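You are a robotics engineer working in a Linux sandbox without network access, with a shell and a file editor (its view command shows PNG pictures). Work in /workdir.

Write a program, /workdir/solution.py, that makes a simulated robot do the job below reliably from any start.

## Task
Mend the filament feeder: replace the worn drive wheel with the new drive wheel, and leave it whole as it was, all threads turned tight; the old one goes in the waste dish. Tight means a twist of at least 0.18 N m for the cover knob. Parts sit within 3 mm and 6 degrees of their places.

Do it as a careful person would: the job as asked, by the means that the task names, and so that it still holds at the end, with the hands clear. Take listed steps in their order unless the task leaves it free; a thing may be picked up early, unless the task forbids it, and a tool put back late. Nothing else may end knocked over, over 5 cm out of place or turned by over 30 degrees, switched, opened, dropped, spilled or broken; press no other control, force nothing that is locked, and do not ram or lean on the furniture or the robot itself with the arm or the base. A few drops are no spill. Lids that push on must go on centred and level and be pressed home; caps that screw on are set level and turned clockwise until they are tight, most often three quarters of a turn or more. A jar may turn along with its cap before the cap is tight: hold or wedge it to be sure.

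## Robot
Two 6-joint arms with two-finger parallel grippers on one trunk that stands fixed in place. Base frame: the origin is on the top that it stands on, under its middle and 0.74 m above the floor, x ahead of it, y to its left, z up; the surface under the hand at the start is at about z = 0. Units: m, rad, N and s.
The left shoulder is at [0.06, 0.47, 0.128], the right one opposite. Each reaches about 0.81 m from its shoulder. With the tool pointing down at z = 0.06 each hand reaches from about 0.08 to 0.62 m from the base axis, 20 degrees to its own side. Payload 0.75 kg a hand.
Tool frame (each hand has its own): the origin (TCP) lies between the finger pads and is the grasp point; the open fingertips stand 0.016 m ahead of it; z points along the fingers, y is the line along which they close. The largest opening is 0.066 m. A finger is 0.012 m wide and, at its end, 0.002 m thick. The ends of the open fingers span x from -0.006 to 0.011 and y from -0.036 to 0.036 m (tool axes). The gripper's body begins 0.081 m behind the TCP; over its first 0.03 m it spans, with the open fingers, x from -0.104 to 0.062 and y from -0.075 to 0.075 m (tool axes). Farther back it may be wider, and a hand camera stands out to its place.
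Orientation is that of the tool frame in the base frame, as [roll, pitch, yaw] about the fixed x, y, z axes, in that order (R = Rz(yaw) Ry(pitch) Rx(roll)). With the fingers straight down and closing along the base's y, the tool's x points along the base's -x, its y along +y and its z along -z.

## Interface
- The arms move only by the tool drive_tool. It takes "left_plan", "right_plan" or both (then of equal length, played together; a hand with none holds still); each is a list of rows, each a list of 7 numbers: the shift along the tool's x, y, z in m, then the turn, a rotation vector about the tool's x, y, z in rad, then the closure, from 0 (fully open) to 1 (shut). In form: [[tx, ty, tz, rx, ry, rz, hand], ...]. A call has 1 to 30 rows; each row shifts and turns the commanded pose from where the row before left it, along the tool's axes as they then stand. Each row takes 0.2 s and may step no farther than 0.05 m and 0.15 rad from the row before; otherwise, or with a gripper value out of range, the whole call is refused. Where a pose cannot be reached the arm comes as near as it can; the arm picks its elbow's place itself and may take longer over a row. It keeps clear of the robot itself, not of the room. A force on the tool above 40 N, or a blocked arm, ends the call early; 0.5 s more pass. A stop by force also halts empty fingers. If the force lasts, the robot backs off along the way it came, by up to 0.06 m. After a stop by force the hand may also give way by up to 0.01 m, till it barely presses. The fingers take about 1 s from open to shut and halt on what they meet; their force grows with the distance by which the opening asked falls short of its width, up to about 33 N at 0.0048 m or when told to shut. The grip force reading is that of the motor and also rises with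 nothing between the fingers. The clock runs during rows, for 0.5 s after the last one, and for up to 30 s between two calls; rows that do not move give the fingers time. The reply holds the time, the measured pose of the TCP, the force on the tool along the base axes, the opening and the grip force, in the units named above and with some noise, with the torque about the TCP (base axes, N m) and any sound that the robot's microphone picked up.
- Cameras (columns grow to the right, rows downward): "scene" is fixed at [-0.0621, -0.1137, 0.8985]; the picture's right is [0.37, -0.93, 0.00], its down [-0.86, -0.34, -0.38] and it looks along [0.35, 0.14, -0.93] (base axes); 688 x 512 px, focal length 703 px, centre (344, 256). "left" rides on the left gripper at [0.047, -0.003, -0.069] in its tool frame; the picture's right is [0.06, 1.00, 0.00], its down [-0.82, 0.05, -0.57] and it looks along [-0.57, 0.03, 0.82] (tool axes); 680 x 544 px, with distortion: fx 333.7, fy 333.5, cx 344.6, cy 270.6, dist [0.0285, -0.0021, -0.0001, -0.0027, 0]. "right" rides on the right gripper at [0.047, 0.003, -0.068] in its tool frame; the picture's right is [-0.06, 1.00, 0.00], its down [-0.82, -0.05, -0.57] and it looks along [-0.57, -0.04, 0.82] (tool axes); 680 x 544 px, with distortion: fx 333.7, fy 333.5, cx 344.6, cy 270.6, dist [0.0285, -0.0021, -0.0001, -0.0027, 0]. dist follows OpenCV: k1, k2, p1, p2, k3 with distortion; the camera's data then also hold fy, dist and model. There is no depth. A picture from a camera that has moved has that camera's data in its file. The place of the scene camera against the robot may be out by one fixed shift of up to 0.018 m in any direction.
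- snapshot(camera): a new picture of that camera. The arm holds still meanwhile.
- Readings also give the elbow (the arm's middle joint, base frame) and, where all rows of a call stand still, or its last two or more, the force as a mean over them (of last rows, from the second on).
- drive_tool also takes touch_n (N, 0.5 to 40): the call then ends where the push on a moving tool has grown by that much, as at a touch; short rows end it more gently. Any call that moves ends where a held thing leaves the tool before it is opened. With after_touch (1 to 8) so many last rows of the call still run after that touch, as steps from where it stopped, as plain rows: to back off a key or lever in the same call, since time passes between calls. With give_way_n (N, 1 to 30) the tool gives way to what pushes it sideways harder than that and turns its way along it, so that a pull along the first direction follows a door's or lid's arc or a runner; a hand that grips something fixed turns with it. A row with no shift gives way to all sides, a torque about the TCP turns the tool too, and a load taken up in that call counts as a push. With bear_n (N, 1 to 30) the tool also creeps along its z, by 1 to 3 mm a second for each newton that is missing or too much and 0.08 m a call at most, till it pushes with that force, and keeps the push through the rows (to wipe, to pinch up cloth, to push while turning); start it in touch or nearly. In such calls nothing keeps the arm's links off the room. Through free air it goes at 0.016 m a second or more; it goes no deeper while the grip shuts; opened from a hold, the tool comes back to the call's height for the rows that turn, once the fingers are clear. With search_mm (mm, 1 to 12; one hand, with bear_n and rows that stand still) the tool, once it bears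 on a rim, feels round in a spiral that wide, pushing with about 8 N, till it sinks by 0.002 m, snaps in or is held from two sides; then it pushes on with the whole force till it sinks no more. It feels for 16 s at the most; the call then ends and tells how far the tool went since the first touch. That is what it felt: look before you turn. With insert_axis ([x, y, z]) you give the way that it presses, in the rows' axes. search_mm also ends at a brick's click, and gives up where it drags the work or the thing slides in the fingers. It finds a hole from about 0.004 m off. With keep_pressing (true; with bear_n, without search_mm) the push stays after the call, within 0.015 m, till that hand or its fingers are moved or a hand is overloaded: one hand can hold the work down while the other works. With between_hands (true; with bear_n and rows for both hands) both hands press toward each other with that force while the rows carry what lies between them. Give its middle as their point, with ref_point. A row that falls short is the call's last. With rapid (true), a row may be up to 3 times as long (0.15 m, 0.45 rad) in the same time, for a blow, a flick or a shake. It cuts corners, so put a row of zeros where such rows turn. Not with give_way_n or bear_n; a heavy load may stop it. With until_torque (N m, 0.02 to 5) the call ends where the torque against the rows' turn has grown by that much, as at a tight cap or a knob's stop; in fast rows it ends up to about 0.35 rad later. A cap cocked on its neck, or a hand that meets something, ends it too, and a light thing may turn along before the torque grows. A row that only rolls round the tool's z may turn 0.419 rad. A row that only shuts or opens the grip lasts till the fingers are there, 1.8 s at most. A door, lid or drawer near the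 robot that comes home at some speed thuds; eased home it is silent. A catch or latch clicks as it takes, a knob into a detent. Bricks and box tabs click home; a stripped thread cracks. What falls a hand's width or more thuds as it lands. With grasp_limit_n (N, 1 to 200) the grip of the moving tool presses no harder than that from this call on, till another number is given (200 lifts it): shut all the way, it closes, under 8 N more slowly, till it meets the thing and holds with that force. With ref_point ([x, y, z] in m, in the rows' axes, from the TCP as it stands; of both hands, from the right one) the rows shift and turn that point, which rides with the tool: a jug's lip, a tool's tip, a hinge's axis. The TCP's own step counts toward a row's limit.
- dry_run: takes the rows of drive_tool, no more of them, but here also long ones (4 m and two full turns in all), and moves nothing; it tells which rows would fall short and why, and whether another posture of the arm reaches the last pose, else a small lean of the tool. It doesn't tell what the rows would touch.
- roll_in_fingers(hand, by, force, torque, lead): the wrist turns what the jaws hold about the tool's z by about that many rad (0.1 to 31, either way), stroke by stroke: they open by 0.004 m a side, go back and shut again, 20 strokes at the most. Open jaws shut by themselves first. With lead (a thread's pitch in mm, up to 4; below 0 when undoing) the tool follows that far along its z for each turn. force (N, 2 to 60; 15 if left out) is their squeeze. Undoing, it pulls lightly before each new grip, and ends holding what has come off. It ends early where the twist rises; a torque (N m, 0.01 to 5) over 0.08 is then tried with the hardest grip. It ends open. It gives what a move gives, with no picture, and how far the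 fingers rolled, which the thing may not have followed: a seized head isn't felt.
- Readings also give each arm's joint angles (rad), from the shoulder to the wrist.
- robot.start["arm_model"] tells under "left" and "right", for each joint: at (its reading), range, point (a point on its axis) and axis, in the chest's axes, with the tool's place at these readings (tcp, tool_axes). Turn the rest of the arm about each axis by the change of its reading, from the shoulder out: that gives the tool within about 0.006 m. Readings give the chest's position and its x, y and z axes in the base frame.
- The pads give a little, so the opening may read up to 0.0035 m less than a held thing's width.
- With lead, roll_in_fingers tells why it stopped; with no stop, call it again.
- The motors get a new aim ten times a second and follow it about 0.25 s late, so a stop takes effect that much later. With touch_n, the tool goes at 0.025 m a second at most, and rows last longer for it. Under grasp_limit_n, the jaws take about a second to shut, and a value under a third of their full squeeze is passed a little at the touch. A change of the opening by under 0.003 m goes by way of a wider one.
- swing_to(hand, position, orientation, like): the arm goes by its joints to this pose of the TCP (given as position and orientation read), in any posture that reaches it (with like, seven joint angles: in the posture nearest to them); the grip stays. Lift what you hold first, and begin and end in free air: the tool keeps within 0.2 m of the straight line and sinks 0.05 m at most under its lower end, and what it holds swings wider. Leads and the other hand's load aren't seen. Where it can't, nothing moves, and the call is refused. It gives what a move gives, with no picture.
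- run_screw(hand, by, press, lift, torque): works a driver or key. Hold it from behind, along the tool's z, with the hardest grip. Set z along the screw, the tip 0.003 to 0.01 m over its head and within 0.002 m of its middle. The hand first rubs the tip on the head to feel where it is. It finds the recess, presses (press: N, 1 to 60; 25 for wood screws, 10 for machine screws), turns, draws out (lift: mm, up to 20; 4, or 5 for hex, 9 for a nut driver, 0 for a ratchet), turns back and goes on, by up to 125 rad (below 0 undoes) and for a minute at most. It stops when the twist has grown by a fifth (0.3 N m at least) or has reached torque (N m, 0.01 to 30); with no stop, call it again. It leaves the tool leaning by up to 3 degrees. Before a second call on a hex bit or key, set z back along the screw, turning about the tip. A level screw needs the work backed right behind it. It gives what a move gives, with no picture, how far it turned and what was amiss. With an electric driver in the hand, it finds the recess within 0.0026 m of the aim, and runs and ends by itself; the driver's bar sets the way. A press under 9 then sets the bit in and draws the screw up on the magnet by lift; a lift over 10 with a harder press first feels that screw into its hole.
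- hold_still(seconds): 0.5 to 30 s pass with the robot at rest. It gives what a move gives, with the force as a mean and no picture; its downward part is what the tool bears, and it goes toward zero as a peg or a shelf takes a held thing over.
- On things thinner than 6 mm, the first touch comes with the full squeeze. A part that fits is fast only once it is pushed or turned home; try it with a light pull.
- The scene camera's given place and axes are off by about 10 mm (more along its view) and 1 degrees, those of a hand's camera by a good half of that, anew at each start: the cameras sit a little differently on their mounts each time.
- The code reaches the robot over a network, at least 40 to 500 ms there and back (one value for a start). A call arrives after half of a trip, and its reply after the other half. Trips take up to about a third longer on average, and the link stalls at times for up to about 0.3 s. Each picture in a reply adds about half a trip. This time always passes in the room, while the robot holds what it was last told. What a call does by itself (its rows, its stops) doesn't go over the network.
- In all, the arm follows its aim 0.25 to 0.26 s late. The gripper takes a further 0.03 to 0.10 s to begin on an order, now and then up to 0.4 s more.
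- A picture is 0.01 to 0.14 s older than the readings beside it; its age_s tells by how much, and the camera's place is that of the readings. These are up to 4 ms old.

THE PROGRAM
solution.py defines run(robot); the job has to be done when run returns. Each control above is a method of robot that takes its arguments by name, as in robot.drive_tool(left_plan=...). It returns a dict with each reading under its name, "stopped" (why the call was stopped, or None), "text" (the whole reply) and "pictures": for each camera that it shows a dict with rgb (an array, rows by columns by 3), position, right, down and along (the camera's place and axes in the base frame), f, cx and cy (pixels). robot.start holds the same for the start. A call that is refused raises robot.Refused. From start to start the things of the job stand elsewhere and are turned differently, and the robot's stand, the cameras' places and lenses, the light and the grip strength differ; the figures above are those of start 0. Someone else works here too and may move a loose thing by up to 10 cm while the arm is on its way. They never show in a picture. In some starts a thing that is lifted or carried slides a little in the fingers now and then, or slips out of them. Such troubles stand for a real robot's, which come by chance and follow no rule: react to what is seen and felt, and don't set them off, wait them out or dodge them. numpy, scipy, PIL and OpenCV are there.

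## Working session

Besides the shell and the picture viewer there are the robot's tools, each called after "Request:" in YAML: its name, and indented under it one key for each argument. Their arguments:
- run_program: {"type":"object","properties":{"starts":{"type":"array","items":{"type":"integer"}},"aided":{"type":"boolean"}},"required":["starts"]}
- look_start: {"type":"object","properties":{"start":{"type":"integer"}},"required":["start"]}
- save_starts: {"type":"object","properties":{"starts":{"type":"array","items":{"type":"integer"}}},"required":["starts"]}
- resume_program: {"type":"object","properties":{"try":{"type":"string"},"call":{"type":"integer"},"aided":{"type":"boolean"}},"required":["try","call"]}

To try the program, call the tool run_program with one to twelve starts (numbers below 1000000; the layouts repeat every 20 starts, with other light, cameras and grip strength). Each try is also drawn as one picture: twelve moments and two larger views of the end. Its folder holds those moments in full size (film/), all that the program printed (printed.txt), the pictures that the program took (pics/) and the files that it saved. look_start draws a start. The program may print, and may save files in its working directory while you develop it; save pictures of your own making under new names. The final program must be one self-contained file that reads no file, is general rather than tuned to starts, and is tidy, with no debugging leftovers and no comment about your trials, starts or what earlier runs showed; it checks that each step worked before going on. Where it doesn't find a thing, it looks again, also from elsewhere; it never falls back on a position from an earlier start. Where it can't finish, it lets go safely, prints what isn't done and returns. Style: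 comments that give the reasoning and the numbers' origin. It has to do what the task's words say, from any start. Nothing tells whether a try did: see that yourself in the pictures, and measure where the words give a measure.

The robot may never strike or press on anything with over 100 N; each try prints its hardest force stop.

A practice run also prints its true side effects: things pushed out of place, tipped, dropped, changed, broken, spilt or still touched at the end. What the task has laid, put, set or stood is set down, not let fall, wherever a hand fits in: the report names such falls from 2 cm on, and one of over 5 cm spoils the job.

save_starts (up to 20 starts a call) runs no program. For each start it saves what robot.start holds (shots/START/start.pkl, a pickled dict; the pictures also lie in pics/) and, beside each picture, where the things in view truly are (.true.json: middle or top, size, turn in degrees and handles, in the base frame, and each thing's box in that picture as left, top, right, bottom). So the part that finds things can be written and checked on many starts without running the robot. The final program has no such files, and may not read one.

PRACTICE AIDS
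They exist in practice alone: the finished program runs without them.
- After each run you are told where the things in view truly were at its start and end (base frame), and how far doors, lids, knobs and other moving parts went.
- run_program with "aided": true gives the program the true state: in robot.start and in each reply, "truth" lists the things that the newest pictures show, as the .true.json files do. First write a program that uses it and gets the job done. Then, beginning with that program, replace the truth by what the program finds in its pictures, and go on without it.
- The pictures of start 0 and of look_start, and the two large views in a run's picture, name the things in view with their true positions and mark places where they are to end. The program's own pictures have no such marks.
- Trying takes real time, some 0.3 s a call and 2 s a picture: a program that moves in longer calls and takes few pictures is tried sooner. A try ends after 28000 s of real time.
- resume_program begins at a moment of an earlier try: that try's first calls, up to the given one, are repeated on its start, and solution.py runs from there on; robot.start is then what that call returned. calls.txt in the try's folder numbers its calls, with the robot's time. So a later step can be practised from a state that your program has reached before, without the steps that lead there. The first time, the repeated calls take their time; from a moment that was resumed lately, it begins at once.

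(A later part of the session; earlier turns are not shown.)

Request:
run_program:
  starts: [404,405,406,409,414,415,417,419,400,403,408,413]
  aided: true

```text
start 404: the program ran to its end; ended at 5106 s after 2246 calls; force stops 0; side effects: fd cover is still touched; picture: runs/035_start404/film.png
truly, at the start (base frame, m): filament feeder middle [0.148, 0.016, 0.05], turned 72.0 degrees; new drive wheel middle [0.15, -0.103, 0.008], turned 180.0 degrees; feeder cover middle [0.149, 0.015, 0.082], turned 72.0 degrees; cover knob middle [0.167, 0.009, 0.092], turned 72.0 degrees; worn drive wheel middle [0.148, 0.016, 0.068], turned 72.0 degrees; waste top [0.199, -0.28, 0.004], turned 56.0 degrees; waste dish middle [0.199, -0.28, 0.011], turned 56.0 degrees; spares dish middle [0.144, 0.183, 0.007], turned 62.0 degrees
truly, at the end (base frame, m): filament feeder middle [0.15, 0.016, 0.05], turned 72.0 degrees; new drive wheel middle [0.15, -0.103, 0.008], turned 180.0 degrees; feeder cover middle [0.075, 0.016, 0.021], turned 80.0 degrees; cover knob middle [0.252, 0.127, 0.007], turned 138.0 degrees; worn drive wheel middle [0.15, 0.016, 0.068], turned 72.0 degrees; waste top [0.199, -0.28, 0.004], turned 56.0 degrees; waste dish middle [0.199, -0.28, 0.011], turned 56.0 degrees; spares dish middle [0.144, 0.183, 0.007], turned 62.0 degrees
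] Trouble: the cover was not found.
[238] Trouble: the cover was not found.
[274] Trouble: the cover was not found.
[312] Trouble: the cover was not found.
[348] Trouble: the cover was not found.
[387] Trouble: the cover was not found.
[422] Trouble: the cover was not found.
[463] Trouble: the cover was not found.
[498] Trouble: the cover was not found.
[537] Trouble: the cover was not found.
[573] Trouble: the cover was not found.
[611] Trouble: the cover was not found.
[646] Trouble: the cover was not found.
[685] Trouble: the cover was not found.
[722] Trouble: the cover was not found.
[762] Trouble: the cover was not found.
[797] Trouble: the cover was not found.
[838] Trouble: the cover was not found.
[874] Trouble: the cover was not found.
[914] Trouble: the cover was not found.
[950] Trouble: the cover was not found.
[990] Trouble: the cover was not found.
[1026] Trouble: the cover was not found.
[1066] Trouble: the cover was not found.
[1102] Trouble: the cover was not found.
[1142] Trouble: the cover was not found.
[1176] Trouble: the cover was not found.
[1215] Trouble: the cover was not found.
[1251] Trouble: the cover was not found.
[1289] Trouble: the cover was not found.
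[1324] Trouble: the cover was not found.
[1362] Trouble: the cover was not found.
[1397] Trouble: the cover was not found.
[1436] Trouble: the cover was not found.
[1471] Trouble: the cover was not found.
[1509] Trouble: the cover was not found.
[1545] Trouble: the cover was not found.
[1585] Trouble: the cover was not found.
[1620] Trouble: the cover was not found.
[1660] Trouble: the cover was not found.
[1695] Trouble: the cover was not found.
[1735] Trouble: the cover was not found.
[1771] Trouble: the cover was not found.
[1810] Trouble: the cover was not found.
[1846] Trouble: the cover was not found.
[1885] Trouble: the cover was not found.
[1920] Trouble: the cover was not found.
[1958] Trouble: the cover was not found.
[1992] Trouble: the cover was not found.
[2031] Trouble: the cover was not found.
[2065] Trouble: the cover was not found.
[2103] Trouble: the cover was not found.
[2137] Trouble: the cover was not found.
[2176] Trouble: the cover was not found.
[2213] Trouble: the cover was not found.
[2245] Trouble: the cover was not found.
[2245] Giving up: too many steps have failed.
[2246] Not done: the worn wheel is not in the waste dish; the new wheel is not on its seat; the cover is not on its seat; the knob is not on its seat; the knob has not been tightened.

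start 405: the program ran to its end; ended at 1312 s after 1005 calls; force stops 1, the hardest at 40 N; side effects: none; picture: runs/035_start405/film.png
truly, at the start (base frame, m): filament feeder middle [0.173, 0.004, 0.05], turned -46.0 degrees; new drive wheel middle [0.289, 0.028, 0.008], turned -51.0 degrees; feeder cover middle [0.172, 0.003, 0.082], turned -46.0 degrees; cover knob middle [0.158, -0.01, 0.092], turned -46.0 degrees; worn drive wheel middle [0.173, 0.004, 0.068], turned -46.0 degrees; waste top [0.226, 0.223, 0.004], turned -111.0 degrees; waste dish middle [0.226, 0.223, 0.011], turned -111.0 degrees; spares dish middle [0.197, -0.247, 0.007], turned -53.0 degrees
truly, at the end (base frame, m): filament feeder middle [0.174, 0.001, 0.05], turned -48.0 degrees; new drive wheel middle [0.174, 0.001, 0.068], turned -62.0 degrees; feeder cover middle [0.297, -0.082, 0.004], turned 61.0 degrees; cover knob middle [0.217, -0.141, 0.007], turned -18.0 degrees; worn drive wheel middle [0.223, 0.223, 0.012], turned -132.0 degrees; waste top [0.226, 0.222, 0.004], turned -111.0 degrees; spares dish middle [0.197, -0.247, 0.007], turned -53.0 degrees; waste dish middle [0.226, 0.222, 0.011], turned -111.0 degrees
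[178] DROP worn wheel [168.93  -1.05 119.83]
[179] Trouble: test drop.
[197] Trouble: the left arm stopped: stopped in row 2 (left hand): the force on the tool passed its limit at 40 N (the readings are from after the stop); the commanded pose is now the measured one.
[253] Trouble: the new wheel is not where it was.
[272] DROP new wheel [263.46 -63.42  95.17]
[273] Trouble: test drop.
[1003] Giving up: too many steps have failed.
[1005] Not done: the cover is not on its seat; the knob is not on its seat; the knob has not been tightened.

start 406: the program ran to its end; ended at 742 s after 543 calls; force stops 0; side effects: none; picture: runs/035_start406/film.png
truly, at the start (base frame, m): filament feeder middle [0.356, -0.095, 0.05], turned 88.0 degrees; new drive wheel middle [0.234, 0.176, 0.008], turned 68.0 degrees; feeder cover middle [0.357, -0.095, 0.082], turned 88.0 degrees; cover knob middle [0.376, -0.096, 0.092], turned 88.0 degrees; worn drive wheel middle [0.356, -0.095, 0.068], turned 88.0 degrees; waste top [0.308, -0.247, 0.004], turned 54.0 degrees; spares dish middle [0.356, 0.165, 0.007], turned 109.0 degrees; waste dish middle [0.308, -0.247, 0.011], turned 54.0 degrees
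truly, at the end (base frame, m): filament feeder middle [0.359, -0.096, 0.05], turned 89.0 degrees; new drive wheel middle [0.359, -0.096, 0.068], turned -56.0 degrees; feeder cover middle [0.36, -0.096, 0.082], turned 90.0 degrees; cover knob middle [0.379, -0.096, 0.092], turned -23.0 degrees; worn drive wheel middle [0.305, -0.244, 0.012], turned 124.0 degrees; waste top [0.311, -0.242, 0.004], turned 54.0 degrees; waste dish middle [0.311, -0.242, 0.011], turned 54.0 degrees; spares dish middle [0.356, 0.165, 0.007], turned 109.0 degrees; cloth tray middle [0.112, -0.775, 0.013], turned 90.0 degrees
[120] DROP knob [ 378.54 -103.02  117.91]
[121] Trouble: test drop.
[211] DROP worn wheel [ 360.46 -102.68  104.05]
[212] Trouble: test drop.
[271] DROP new wheel [229.04 179.01  17.34]
[272] Trouble: test drop.
[399] DROP knob [ 222.5  -150.31   96.88]
[400] Trouble: test drop.
[543] Done.

start 409: the program ran to its end; ended at 7967 s after 4721 calls; force stops 0; side effects: none; picture: runs/035_start409/film.png
truly, at the start (base frame, m): filament feeder middle [0.346, -0.071, 0.05], turned 90.0 degrees; new drive wheel middle [0.157, 0.015, 0.008], turned 85.0 degrees; feeder cover middle [0.347, -0.071, 0.082], turned 90.0 degrees; cover knob middle [0.367, -0.071, 0.092], turned 90.0 degrees; worn drive wheel middle [0.346, -0.071, 0.068], turned 90.0 degrees; waste top [0.232, -0.277, 0.004], turned 65.0 degrees; spares dish middle [0.329, 0.188, 0.007], turned 80.0 degrees; waste dish middle [0.232, -0.277, 0.011], turned 65.0 degrees
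truly, at the end (base frame, m): filament feeder middle [0.413, -0.074, 0.05], turned 20.0 degrees; new drive wheel middle [0.413, -0.074, 0.068], turned 16.0 degrees; feeder cover middle [0.413, -0.075, 0.082], turned 21.0 degrees; cover knob middle [0.42, -0.093, 0.093], turned 22.0 degrees; worn drive wheel middle [0.235, -0.283, 0.012], turned 165.0 degrees; waste top [0.232, -0.277, 0.004], turned 65.0 degrees; waste dish middle [0.232, -0.277, 0.011], turned 65.0 degrees; green wiping cloth middle [0.344, -0.732, 0.023], its own corners [[0.383, -0.837, 0.002], [0.379, -0.749, 0.001], [0.279, -0.653, 0.001], [0.372, -0.778, 0.024]], 18% lying open; spares dish middle [0.329, 0.188, 0.007], turned 80.0 degrees
[123] DROP knob [372.56 -78.06 132.5 ]
[124] Trouble: test drop.
[146] DROP cover [350.68 -75.38 110.66]
[147] Trouble: test drop.
[236] DROP worn wheel [349.   -79.8  123.58]
[237] Trouble: test drop.
[290] DROP new wheel [156.03   7.72  77.12]
[291] Trouble: test drop.
[348] DROP cover [ 200.03 -129.81   80.31]
[349] Trouble: test drop.
[635] Trouble: the knob does not come off its thread.
[858] Trouble: the knob does not come off its thread.
[1089] Trouble: the knob does not come off its thread.
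[1319] Trouble: the knob does not come off its thread.
[1542] Trouble: the knob does not come off its thread.
[1760] Trouble: the knob does not come off its thread.
[1983] Trouble: the knob does not come off its thread.
[2206] Trouble: the feeder is not where it was.
[2209] Trouble: the right arm stopped: stopped in row 3 (right hand): the held thing left the tool; the commanded pose is now the measured one.
[2446] Trouble: the knob does not come off its thread.
[2668] Trouble: the knob does not come off its thread.
[2884] Trouble: the knob does not come off its thread.
[3113] Trouble: the knob does not come off its thread.
[3335] Trouble: the knob does not come off its thread.
[3566] Trouble: the knob does not come off its thread.
[3805] Trouble: the knob does not come off its thread.
[4027] Trouble: the knob does not come off its thread.
[4256] Trouble: the knob does not come off its thread.
[4483] Trouble: the knob does not come off its thread.
[4719] Trouble: the knob does not come off its thread.
[4719] Giving up: too many steps have failed.
[4721] Not done: the knob has not been tightened.

start 414: the program ran to its end; ended at 776 s after 511 calls; force stops 0; side effects: none; picture: runs/035_start414/film.png
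truly, at the start (base frame, m): filament feeder middle [0.277, -0.024, 0.05], turned 58.0 degrees; new drive wheel middle [0.125, 0.089, 0.008], turned -76.0 degrees; feeder cover middle [0.278, -0.025, 0.082], turned 58.0 degrees; cover knob middle [0.295, -0.035, 0.092], turned 58.0 degrees; worn drive wheel middle [0.277, -0.024, 0.068], turned 58.0 degrees; waste top [0.321, -0.25, 0.004], turned 93.0 degrees; waste dish middle [0.321, -0.25, 0.011], turned 93.0 degrees; spares dish middle [0.273, 0.245, 0.007], turned 113.0 degrees
truly, at the end (base frame, m): filament feeder middle [0.286, -0.023, 0.05], turned 65.0 degrees; new drive wheel middle [0.286, -0.023, 0.068], turned -11.0 degrees; feeder cover middle [0.287, -0.023, 0.082], turned 65.0 degrees; cover knob middle [0.305, -0.032, 0.092], turned 133.0 degrees; worn drive wheel middle [0.324, -0.245, 0.012], turned 17.0 degrees; waste top [0.324, -0.248, 0.004], turned 93.0 degrees; waste dish middle [0.324, -0.248, 0.011], turned 93.0 degrees; spares dish middle [0.273, 0.245, 0.007], turned 113.0 degrees
[200] DROP worn wheel [281.92 -32.79 116.92]
[201] Trouble: test drop.
[258] DROP new wheel [128.93  98.8   78.92]
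[259] Trouble: test drop.
[511] Done.

start 415: the program ran to its end; ended at 8078 s after 4760 calls; force stops 0; side effects: none; picture: runs/035_start415/film.png
truly, at the start (base frame, m): filament feeder middle [0.251, -0.042, 0.05], turned 101.0 degrees; new drive wheel middle [0.356, -0.071, 0.008], turned 40.0 degrees; feeder cover middle [0.252, -0.042, 0.082], turned 101.0 degrees; cover knob middle [0.271, -0.038, 0.092], turned 101.0 degrees; worn drive wheel middle [0.251, -0.042, 0.068], turned 101.0 degrees; waste top [0.294, -0.251, 0.004], turned 82.0 degrees; spares dish middle [0.332, 0.169, 0.007], turned 103.0 degrees; waste dish middle [0.294, -0.251, 0.011], turned 82.0 degrees
truly, at the end (base frame, m): filament feeder middle [0.281, -0.052, 0.05], turned 114.0 degrees; new drive wheel middle [0.281, -0.052, 0.068], turned 134.0 degrees; feeder cover middle [0.282, -0.052, 0.082], turned -66.0 degrees; cover knob middle [0.3, -0.044, 0.093], turned 31.0 degrees; worn drive wheel middle [0.291, -0.241, 0.012], turned -131.0 degrees; waste top [0.294, -0.249, 0.004], turned 82.0 degrees; waste dish middle [0.294, -0.249, 0.011], turned 82.0 degrees; spares dish middle [0.332, 0.169, 0.007], turned 103.0 degrees
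[118] DROP knob [263.65 -30.71 121.35]
[119] Trouble: test drop.
[175] DROP cover [245.29 -36.86 122.62]
[176] Trouble: test drop.
[197] DROP worn wheel [249.59 -34.97  88.47]
[198] Trouble: test drop.
[208] Trouble: the worn wheel is not where it was.
[260] DROP new wheel [351.   -66.99  65.47]
[261] Trouble: test drop.
[598] Trouble: the knob does not come off its thread.
[820] Trouble: the knob does not come off its thread.
[1038] Trouble: the knob does not come off its thread.
[1254] Trouble: the knob does not come off its thread.
[1483] Trouble: the knob does not come off its thread.
[1700] Trouble: the knob does not come off its thread.
[1924] Trouble: the knob does not come off its thread.
[2149] Trouble: the knob does not come off its thread.
[2364] Trouble: the knob does not come off its thread.
[2579] Trouble: the knob does not come off its thread.
[2771] Trouble: the knob does not come off its thread.
[2991] Trouble: the knob does not come off its thread.
[3213] Trouble: the knob does not come off its thread.
[3425] Trouble: the knob does not come off its thread.
[3636] Trouble: the knob does not come off its thread.
[3850] Trouble: the knob does not come off its thread.
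[4074] Trouble: the knob does not come off its thread.
[4292] Trouble: the knob does not come off its thread.
[4516] Trouble: the knob does not come off its thread.
[4750] Trouble: the knob does not come off its thread.
[4759] Giving up: too many steps have failed.
[4760] Not done: the knob has not been tightened.

start 417: the program ran to its end; ended at 681 s after 514 calls; force stops 0; side effects: none; picture: runs/035_start417/film.png
truly, at the start (base frame, m): filament feeder middle [0.136, -0.071, 0.05], turned 72.0 degrees; new drive wheel middle [0.137, 0.093, 0.008], turned 44.0 degrees; feeder cover middle [0.137, -0.072, 0.082], turned 72.0 degrees; cover knob middle [0.155, -0.078, 0.092], turned 72.0 degrees; waste top [0.258, -0.227, 0.004], turned 103.0 degrees; waste dish middle [0.258, -0.227, 0.011], turned 103.0 degrees; spares dish middle [0.259, 0.185, 0.007], turned 118.0 degrees
truly, at the end (base frame, m): filament feeder middle [0.14, -0.071, 0.05], turned 73.0 degrees; new drive wheel middle [0.14, -0.071, 0.068], turned -116.0 degrees; feeder cover middle [0.141, -0.071, 0.082], turned 73.0 degrees; cover knob middle [0.16, -0.077, 0.092], turned -23.0 degrees; worn drive wheel middle [0.259, -0.221, 0.012], turned 100.0 degrees; waste top [0.259, -0.225, 0.004], turned 103.0 degrees; waste dish middle [0.259, -0.225, 0.011], turned 103.0 degrees; spares dish middle [0.259, 0.185, 0.007], turned 118.0 degrees; green wiping cloth middle [0.294, -0.782, 0.023], its own corners [[0.333, -0.887, 0.002], [0.329, -0.799, 0.001], [0.229, -0.703, 0.001], [0.321, -0.828, 0.024]], 18% lying open
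[176] DROP worn wheel [135.96 -78.63  96.2 ]
[177] Trouble: test drop.
[234] DROP new wheel [143.98  94.57  52.28]
[235] Trouble: test drop.
[366] DROP knob [ 281.53 -107.41    6.07]
[367] Trouble: test drop.
[514] Done.

start 419: the program ran to its end; ended at 2436 s after 1438 calls; force stops 0; side effects: none; picture: runs/035_start419/film.png
truly, at the start (base frame, m): filament feeder middle [0.367, -0.028, 0.05], turned 122.0 degrees; new drive wheel middle [0.289, 0.228, 0.014], turned -78.0 degrees; feeder cover middle [0.368, -0.028, 0.082], turned 122.0 degrees; cover knob middle [0.385, -0.017, 0.092], turned 122.0 degrees; worn drive wheel middle [0.367, -0.028, 0.068], turned 122.0 degrees; waste top [0.3, -0.206, 0.004], turned 82.0 degrees; waste dish middle [0.3, -0.206, 0.011], turned 82.0 degrees; spares dish middle [0.3, 0.188, 0.007], turned 64.0 degrees
truly, at the end (base frame, m): filament feeder middle [0.382, 0.009, 0.05], turned 68.0 degrees; new drive wheel middle [0.382, 0.009, 0.068], turned 117.0 degrees; feeder cover middle [0.383, 0.009, 0.082], turned 68.0 degrees; cover knob middle [0.401, 0.001, 0.093], turned 38.0 degrees; worn drive wheel middle [0.299, -0.213, 0.012], turned 78.0 degrees; waste top [0.301, -0.205, 0.004], turned 82.0 degrees; waste dish middle [0.301, -0.205, 0.011], turned 82.0 degrees; green wiping cloth middle [0.394, -0.732, 0.023], its own corners [[0.433, -0.837, 0.002], [0.429, -0.749, 0.001], [0.329, -0.653, 0.001], [0.422, -0.778, 0.024]], 18% lying open; spares dish middle [0.3, 0.188, 0.007], turned 64.0 degrees; cloth tray middle [0.112, -0.725, 0.013], turned 90.0 degrees
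[117] DROP knob [385.01 -10.74 115.29]
[118] Trouble: test drop.
[208] DROP new wheel [286.71 225.25  55.66]
[209] Trouble: test drop.
[367] Trouble: the knob is not where it was.
[666] Trouble: the knob does not come off its thread.
[900] Trouble: the knob does not come off its thread.
[1116] Trouble: the knob does not come off its thread.
[1260] Trouble: the feeder is not where it was.
[1282] Trouble: a place is beyond the left arm's reach.
[1292] Trouble: a place is beyond the left arm's reach.
[1305] Trouble: a place is beyond the left arm's reach.
[1315] Trouble: a place is beyond the left arm's reach.
[1325] Trouble: a place is beyond the left arm's reach.
[1338] Trouble: a place is beyond the left arm's reach.
[1349] Trouble: a place is beyond the left arm's reach.
[1359] Trouble: a place is beyond the left arm's reach.
[1372] Trouble: a place is beyond the left arm's reach.
[1383] Trouble: a place is beyond the left arm's reach.
[1393] Trouble: a place is beyond the left arm's reach.
[1403] Trouble: a place is beyond the left arm's reach.
[1413] Trouble: a place is beyond the left arm's reach.
[1423] Trouble: a place is beyond the left arm's reach.
[1436] Trouble: a place is beyond the left arm's reach.
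[1436] Giving up: too many steps have failed.
[1438] Not done: the knob has not been tightened.

start 400: the program ran to its end; ended at 641 s after 458 calls; force stops 0; side effects: none; picture: runs/035_start400/film.png
truly, at the start (base frame, m): filament feeder middle [0.204, 0.061, 0.05], turned 53.0 degrees; new drive wheel middle [0.347, 0.132, 0.008], turned 132.0 degrees; feeder cover middle [0.205, 0.06, 0.082], turned 53.0 degrees; cover knob middle [0.22, 0.048, 0.092], turned 53.0 degrees; worn drive wheel middle [0.204, 0.061, 0.068], turned 53.0 degrees; waste top [0.293, -0.105, 0.004], turned 18.0 degrees; waste dish middle [0.293, -0.105, 0.011], turned 18.0 degrees; spares dish middle [0.24, 0.253, 0.007], turned 99.0 degrees
truly, at the end (base frame, m): filament feeder middle [0.207, 0.059, 0.05], turned 49.0 degrees; new drive wheel middle [0.207, 0.059, 0.068], turned 140.0 degrees; feeder cover middle [0.207, 0.058, 0.082], turned 48.0 degrees; cover knob middle [0.222, 0.046, 0.092], turned 121.0 degrees; worn drive wheel middle [0.297, -0.103, 0.012], turned 23.0 degrees; waste top [0.293, -0.104, 0.004], turned 18.0 degrees; spares dish middle [0.24, 0.253, 0.007], turned 99.0 degrees; waste dish middle [0.293, -0.104, 0.011], turned 18.0 degrees
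[181] DROP worn wheel [200.    63.4  122.24]
[182] Trouble: test drop.
[323] DROP knob [110.12 167.14  34.46]
[324] Trouble: test drop.
[458] Done.

start 403: the program ran to its end; ended at 932 s after 565 calls; force stops 0; side effects: none; picture: runs/035_start403/film.png
truly, at the start (base frame, m): filament feeder middle [0.167, -0.008, 0.05], turned 99.0 degrees; new drive wheel middle [0.274, 0.238, 0.008], turned -49.0 degrees; feeder cover middle [0.168, -0.008, 0.082], turned 99.0 degrees; cover knob middle [0.188, -0.005, 0.092], turned 99.0 degrees; waste top [0.155, -0.229, 0.004], turned 75.0 degrees; spares dish middle [0.145, 0.211, 0.007], turned 107.0 degrees; waste dish middle [0.155, -0.229, 0.011], turned 75.0 degrees
truly, at the end (base frame, m): filament feeder middle [0.175, -0.008, 0.05], turned 98.0 degrees; new drive wheel middle [0.175, -0.008, 0.068], turned -57.0 degrees; feeder cover middle [0.176, -0.008, 0.082], turned 99.0 degrees; cover knob middle [0.196, -0.006, 0.092], turned 14.0 degrees; worn drive wheel middle [0.159, -0.223, 0.012], turned 62.0 degrees; waste top [0.156, -0.227, 0.004], turned 75.0 degrees; waste dish middle [0.156, -0.227, 0.011], turned 75.0 degrees; spares dish middle [0.145, 0.211, 0.007], turned 107.0 degrees
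[149] DROP cover [177.19 -10.25 124.74]
[150] Trouble: test drop.
[163] Trouble: the cover is not where it was.
[200] Trouble: the cover was not found.
[211] Trouble: the cover is not where it was.
[271] DROP worn wheel [175.16  -8.32  97.34]
[272] Trouble: test drop.
[329] DROP new wheel [273.16 235.   106.14]
[330] Trouble: test drop.
[387] DROP cover [ 319.25 -208.18  108.9 ]
[388] Trouble: test drop.
[565] Done.

start 408: the program ran to its end; ended at 3732 s after 1637 calls; force stops 0; side effects: fd worn on the floor; picture: runs/035_start408/film.png
truly, at the start (base frame, m): filament feeder middle [0.145, 0.0, 0.05], turned -55.0 degrees; new drive wheel middle [0.079, -0.213, 0.008], turned -143.0 degrees; feeder cover middle [0.144, 0.0, 0.082], turned -55.0 degrees; cover knob middle [0.128, -0.012, 0.092], turned -55.0 degrees; waste top [0.141, 0.213, 0.004], turned -89.0 degrees; waste dish middle [0.141, 0.213, 0.011], turned -89.0 degrees; spares dish middle [0.212, -0.3, 0.007], turned -83.0 degrees
truly, at the end (base frame, m): filament feeder middle [0.139, -0.001, 0.05], turned -55.0 degrees; feeder cover middle [0.139, -0.002, 0.082], turned -55.0 degrees; cover knob middle [0.122, -0.013, 0.092], turned -68.0 degrees; worn drive wheel middle [-0.83, -0.127, -0.731], turned -140.0 degrees; waste top [0.141, 0.213, 0.004], turned -89.0 degrees; spares dish middle [0.212, -0.3, 0.007], turned -83.0 degrees; waste dish middle [0.141, 0.213, 0.011], turned -89.0 degrees
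[175] DROP knob [126.17 -17.41 124.11]
[176] Trouble: test drop.
[271] DROP worn wheel [140.59  -4.54 122.92]
[272] Trouble: test drop.
[343] Trouble: the worn wheel was not found.
[411] Trouble: the worn wheel was not found.
[466] Trouble: the worn wheel was not found.
[532] Trouble: the worn wheel was not found.
[596] Trouble: the worn wheel was not found.
[642] Trouble: the worn wheel is not where it was.
[704] Trouble: the worn wheel was not found.
[750] Trouble: the worn wheel is not where it was.
[760] Trouble: the worn wheel is not where it was.
[836] Trouble: the worn wheel was not found.
[859] Trouble: the worn wheel is not where it was.
[907] Trouble: the worn wheel was not found.
[953] Trouble: the worn wheel was not found.
[994] Trouble: the worn wheel was not found.
[1033] Trouble: the worn wheel was not found.
[1079] Trouble: the worn wheel was not found.
[1131] Trouble: the worn wheel was not found.
[1174] Trouble: the worn wheel was not found.
[1211] Trouble: the worn wheel was not found.
[1248] Trouble: the worn wheel was not found.
[1286] Trouble: the worn wheel was not found.
[1330] Trouble: the worn wheel was not found.
[1348] DROP new wheel [  83.29 -210.62   34.05]
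[1349] Trouble: test drop.
[1408] DROP cover [249.15  96.88  48.42]
[1409] Trouble: test drop.
[1637] Done.

start 413: the program ran to its end; ended at 2705 s after 1592 calls; force stops 0; side effects: none; picture: runs/035_start413/film.png
truly, at the start (base frame, m): filament feeder middle [0.36, -0.088, 0.05], turned 72.0 degrees; new drive wheel middle [0.128, 0.223, 0.008], turned 152.0 degrees; feeder cover middle [0.361, -0.088, 0.082], turned 72.0 degrees; cover knob middle [0.379, -0.094, 0.092], turned 72.0 degrees; worn drive wheel middle [0.36, -0.088, 0.068], turned 72.0 degrees; waste top [0.247, -0.253, 0.004], turned 68.0 degrees; spares dish middle [0.276, 0.187, 0.007], turned 73.0 degrees; waste dish middle [0.247, -0.253, 0.011], turned 68.0 degrees
truly, at the end (base frame, m): filament feeder middle [0.363, -0.091, 0.05], turned 76.0 degrees; new drive wheel middle [0.363, -0.091, 0.068], turned 29.0 degrees; feeder cover middle [0.364, -0.091, 0.082], turned 76.0 degrees; worn drive wheel middle [0.258, -0.249, 0.012], turned -58.0 degrees; waste top [0.247, -0.253, 0.004], turned 68.0 degrees; waste dish middle [0.247, -0.253, 0.011], turned 68.0 degrees; spares dish middle [0.276, 0.187, 0.007], turned 73.0 degrees
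[113] DROP knob [382.22 -89.87 114.51]
[114] Trouble: test drop.
[137] DROP cover [358.73 -84.24 109.  ]
[138] Trouble: test drop.
[195] DROP worn wheel [362.29 -88.65 100.55]
[196] Trouble: test drop.
[212] Trouble: the fingers missed the worn wheel.
[226] Trouble: the worn wheel is not where it was.
[243] Trouble: the fingers missed the worn wheel.
[298] DROP new wheel [125.25 225.28   8.92]
[299] Trouble: test drop.
[385] DROP cover [207.84 -91.74 123.48]
[386] Trouble: test drop.
[457] Trouble: the knob was not found.
[490] Trouble: the knob was not found.
[522] Trouble: the knob was not found.
[554] Trouble: the knob was not found.
[586] Trouble: the knob was not found.
[620] Trouble: the knob was not found.
[652] Trouble: the knob was not found.
[684] Trouble: the knob was not found.
[716] Trouble: the knob was not found.
[747] Trouble: the knob was not found.
[779] Trouble: the knob was not found.
[811] Trouble: the knob was not found.
[844] Trouble: the knob was not found.
[876] Trouble: the knob was not found.
[908] Trouble: the knob was not found.
[940] Trouble: the knob was not found.
[972] Trouble: the knob was not found.
[1004] Trouble: the knob was not found.
[1037] Trouble: the knob was not found.
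[1069] Trouble: the knob was not found.
[1102] Trouble: the knob was not found.
[1134] Trouble: the knob was not found.
[1165] Trouble: the knob was not found.
[1197] Trouble: the knob was not found.
[1229] Trouble: the knob was not found.
[1262] Trouble: the knob was not found.
[1295] Trouble: the knob was not found.
[1328] Trouble: the knob was not found.
[1362] Trouble: the knob was not found.
[1396] Trouble: the knob was not found.
[1428] Trouble: the knob was not found.
[1462] Trouble: the knob was not found.
[1494] Trouble: the knob was not found.
[1526] Trouble: the knob was not found.
[1558] Trouble: the knob was not found.
[1591] Trouble: the knob was not found.
[1591] Giving up: too many steps have failed.
[1592] Not done: the knob is not on its seat; the knob has not been tightened.
```

```bash
cd /workdir; ls; wc -l src/*.py
```

```text
__pycache__
an1.py
an2.py
an3.py
an4.py
an5.py
an6.py
an7.py
an8.py
build.sh
cal.py
cal2.py
cal3.py
cal4.py
drop_test.py
dv.py
ed.py
ev.py
fing.py
kin.py
lib0.py
mc1.py
mkstates.py
mock.py
my
off1.py
off2.py
off3.py
off4.py
old
pics
plot.py
runs
s1.py
s2.py
s3.py
shots
solution.py
src
start0
stress.py
t1.py
t2.py
t3.py
t4.py
t5.py
t6.py
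t7.py
t8.py
t9.py
test_ins.py
tm.py
tq.py
tv.py
vis.py
  376 src/a_base.py
  271 src/b_arm.py
  126 src/c_things.py
  830 src/d_job.py
   67 src/z_dev.py
 1670 total
```

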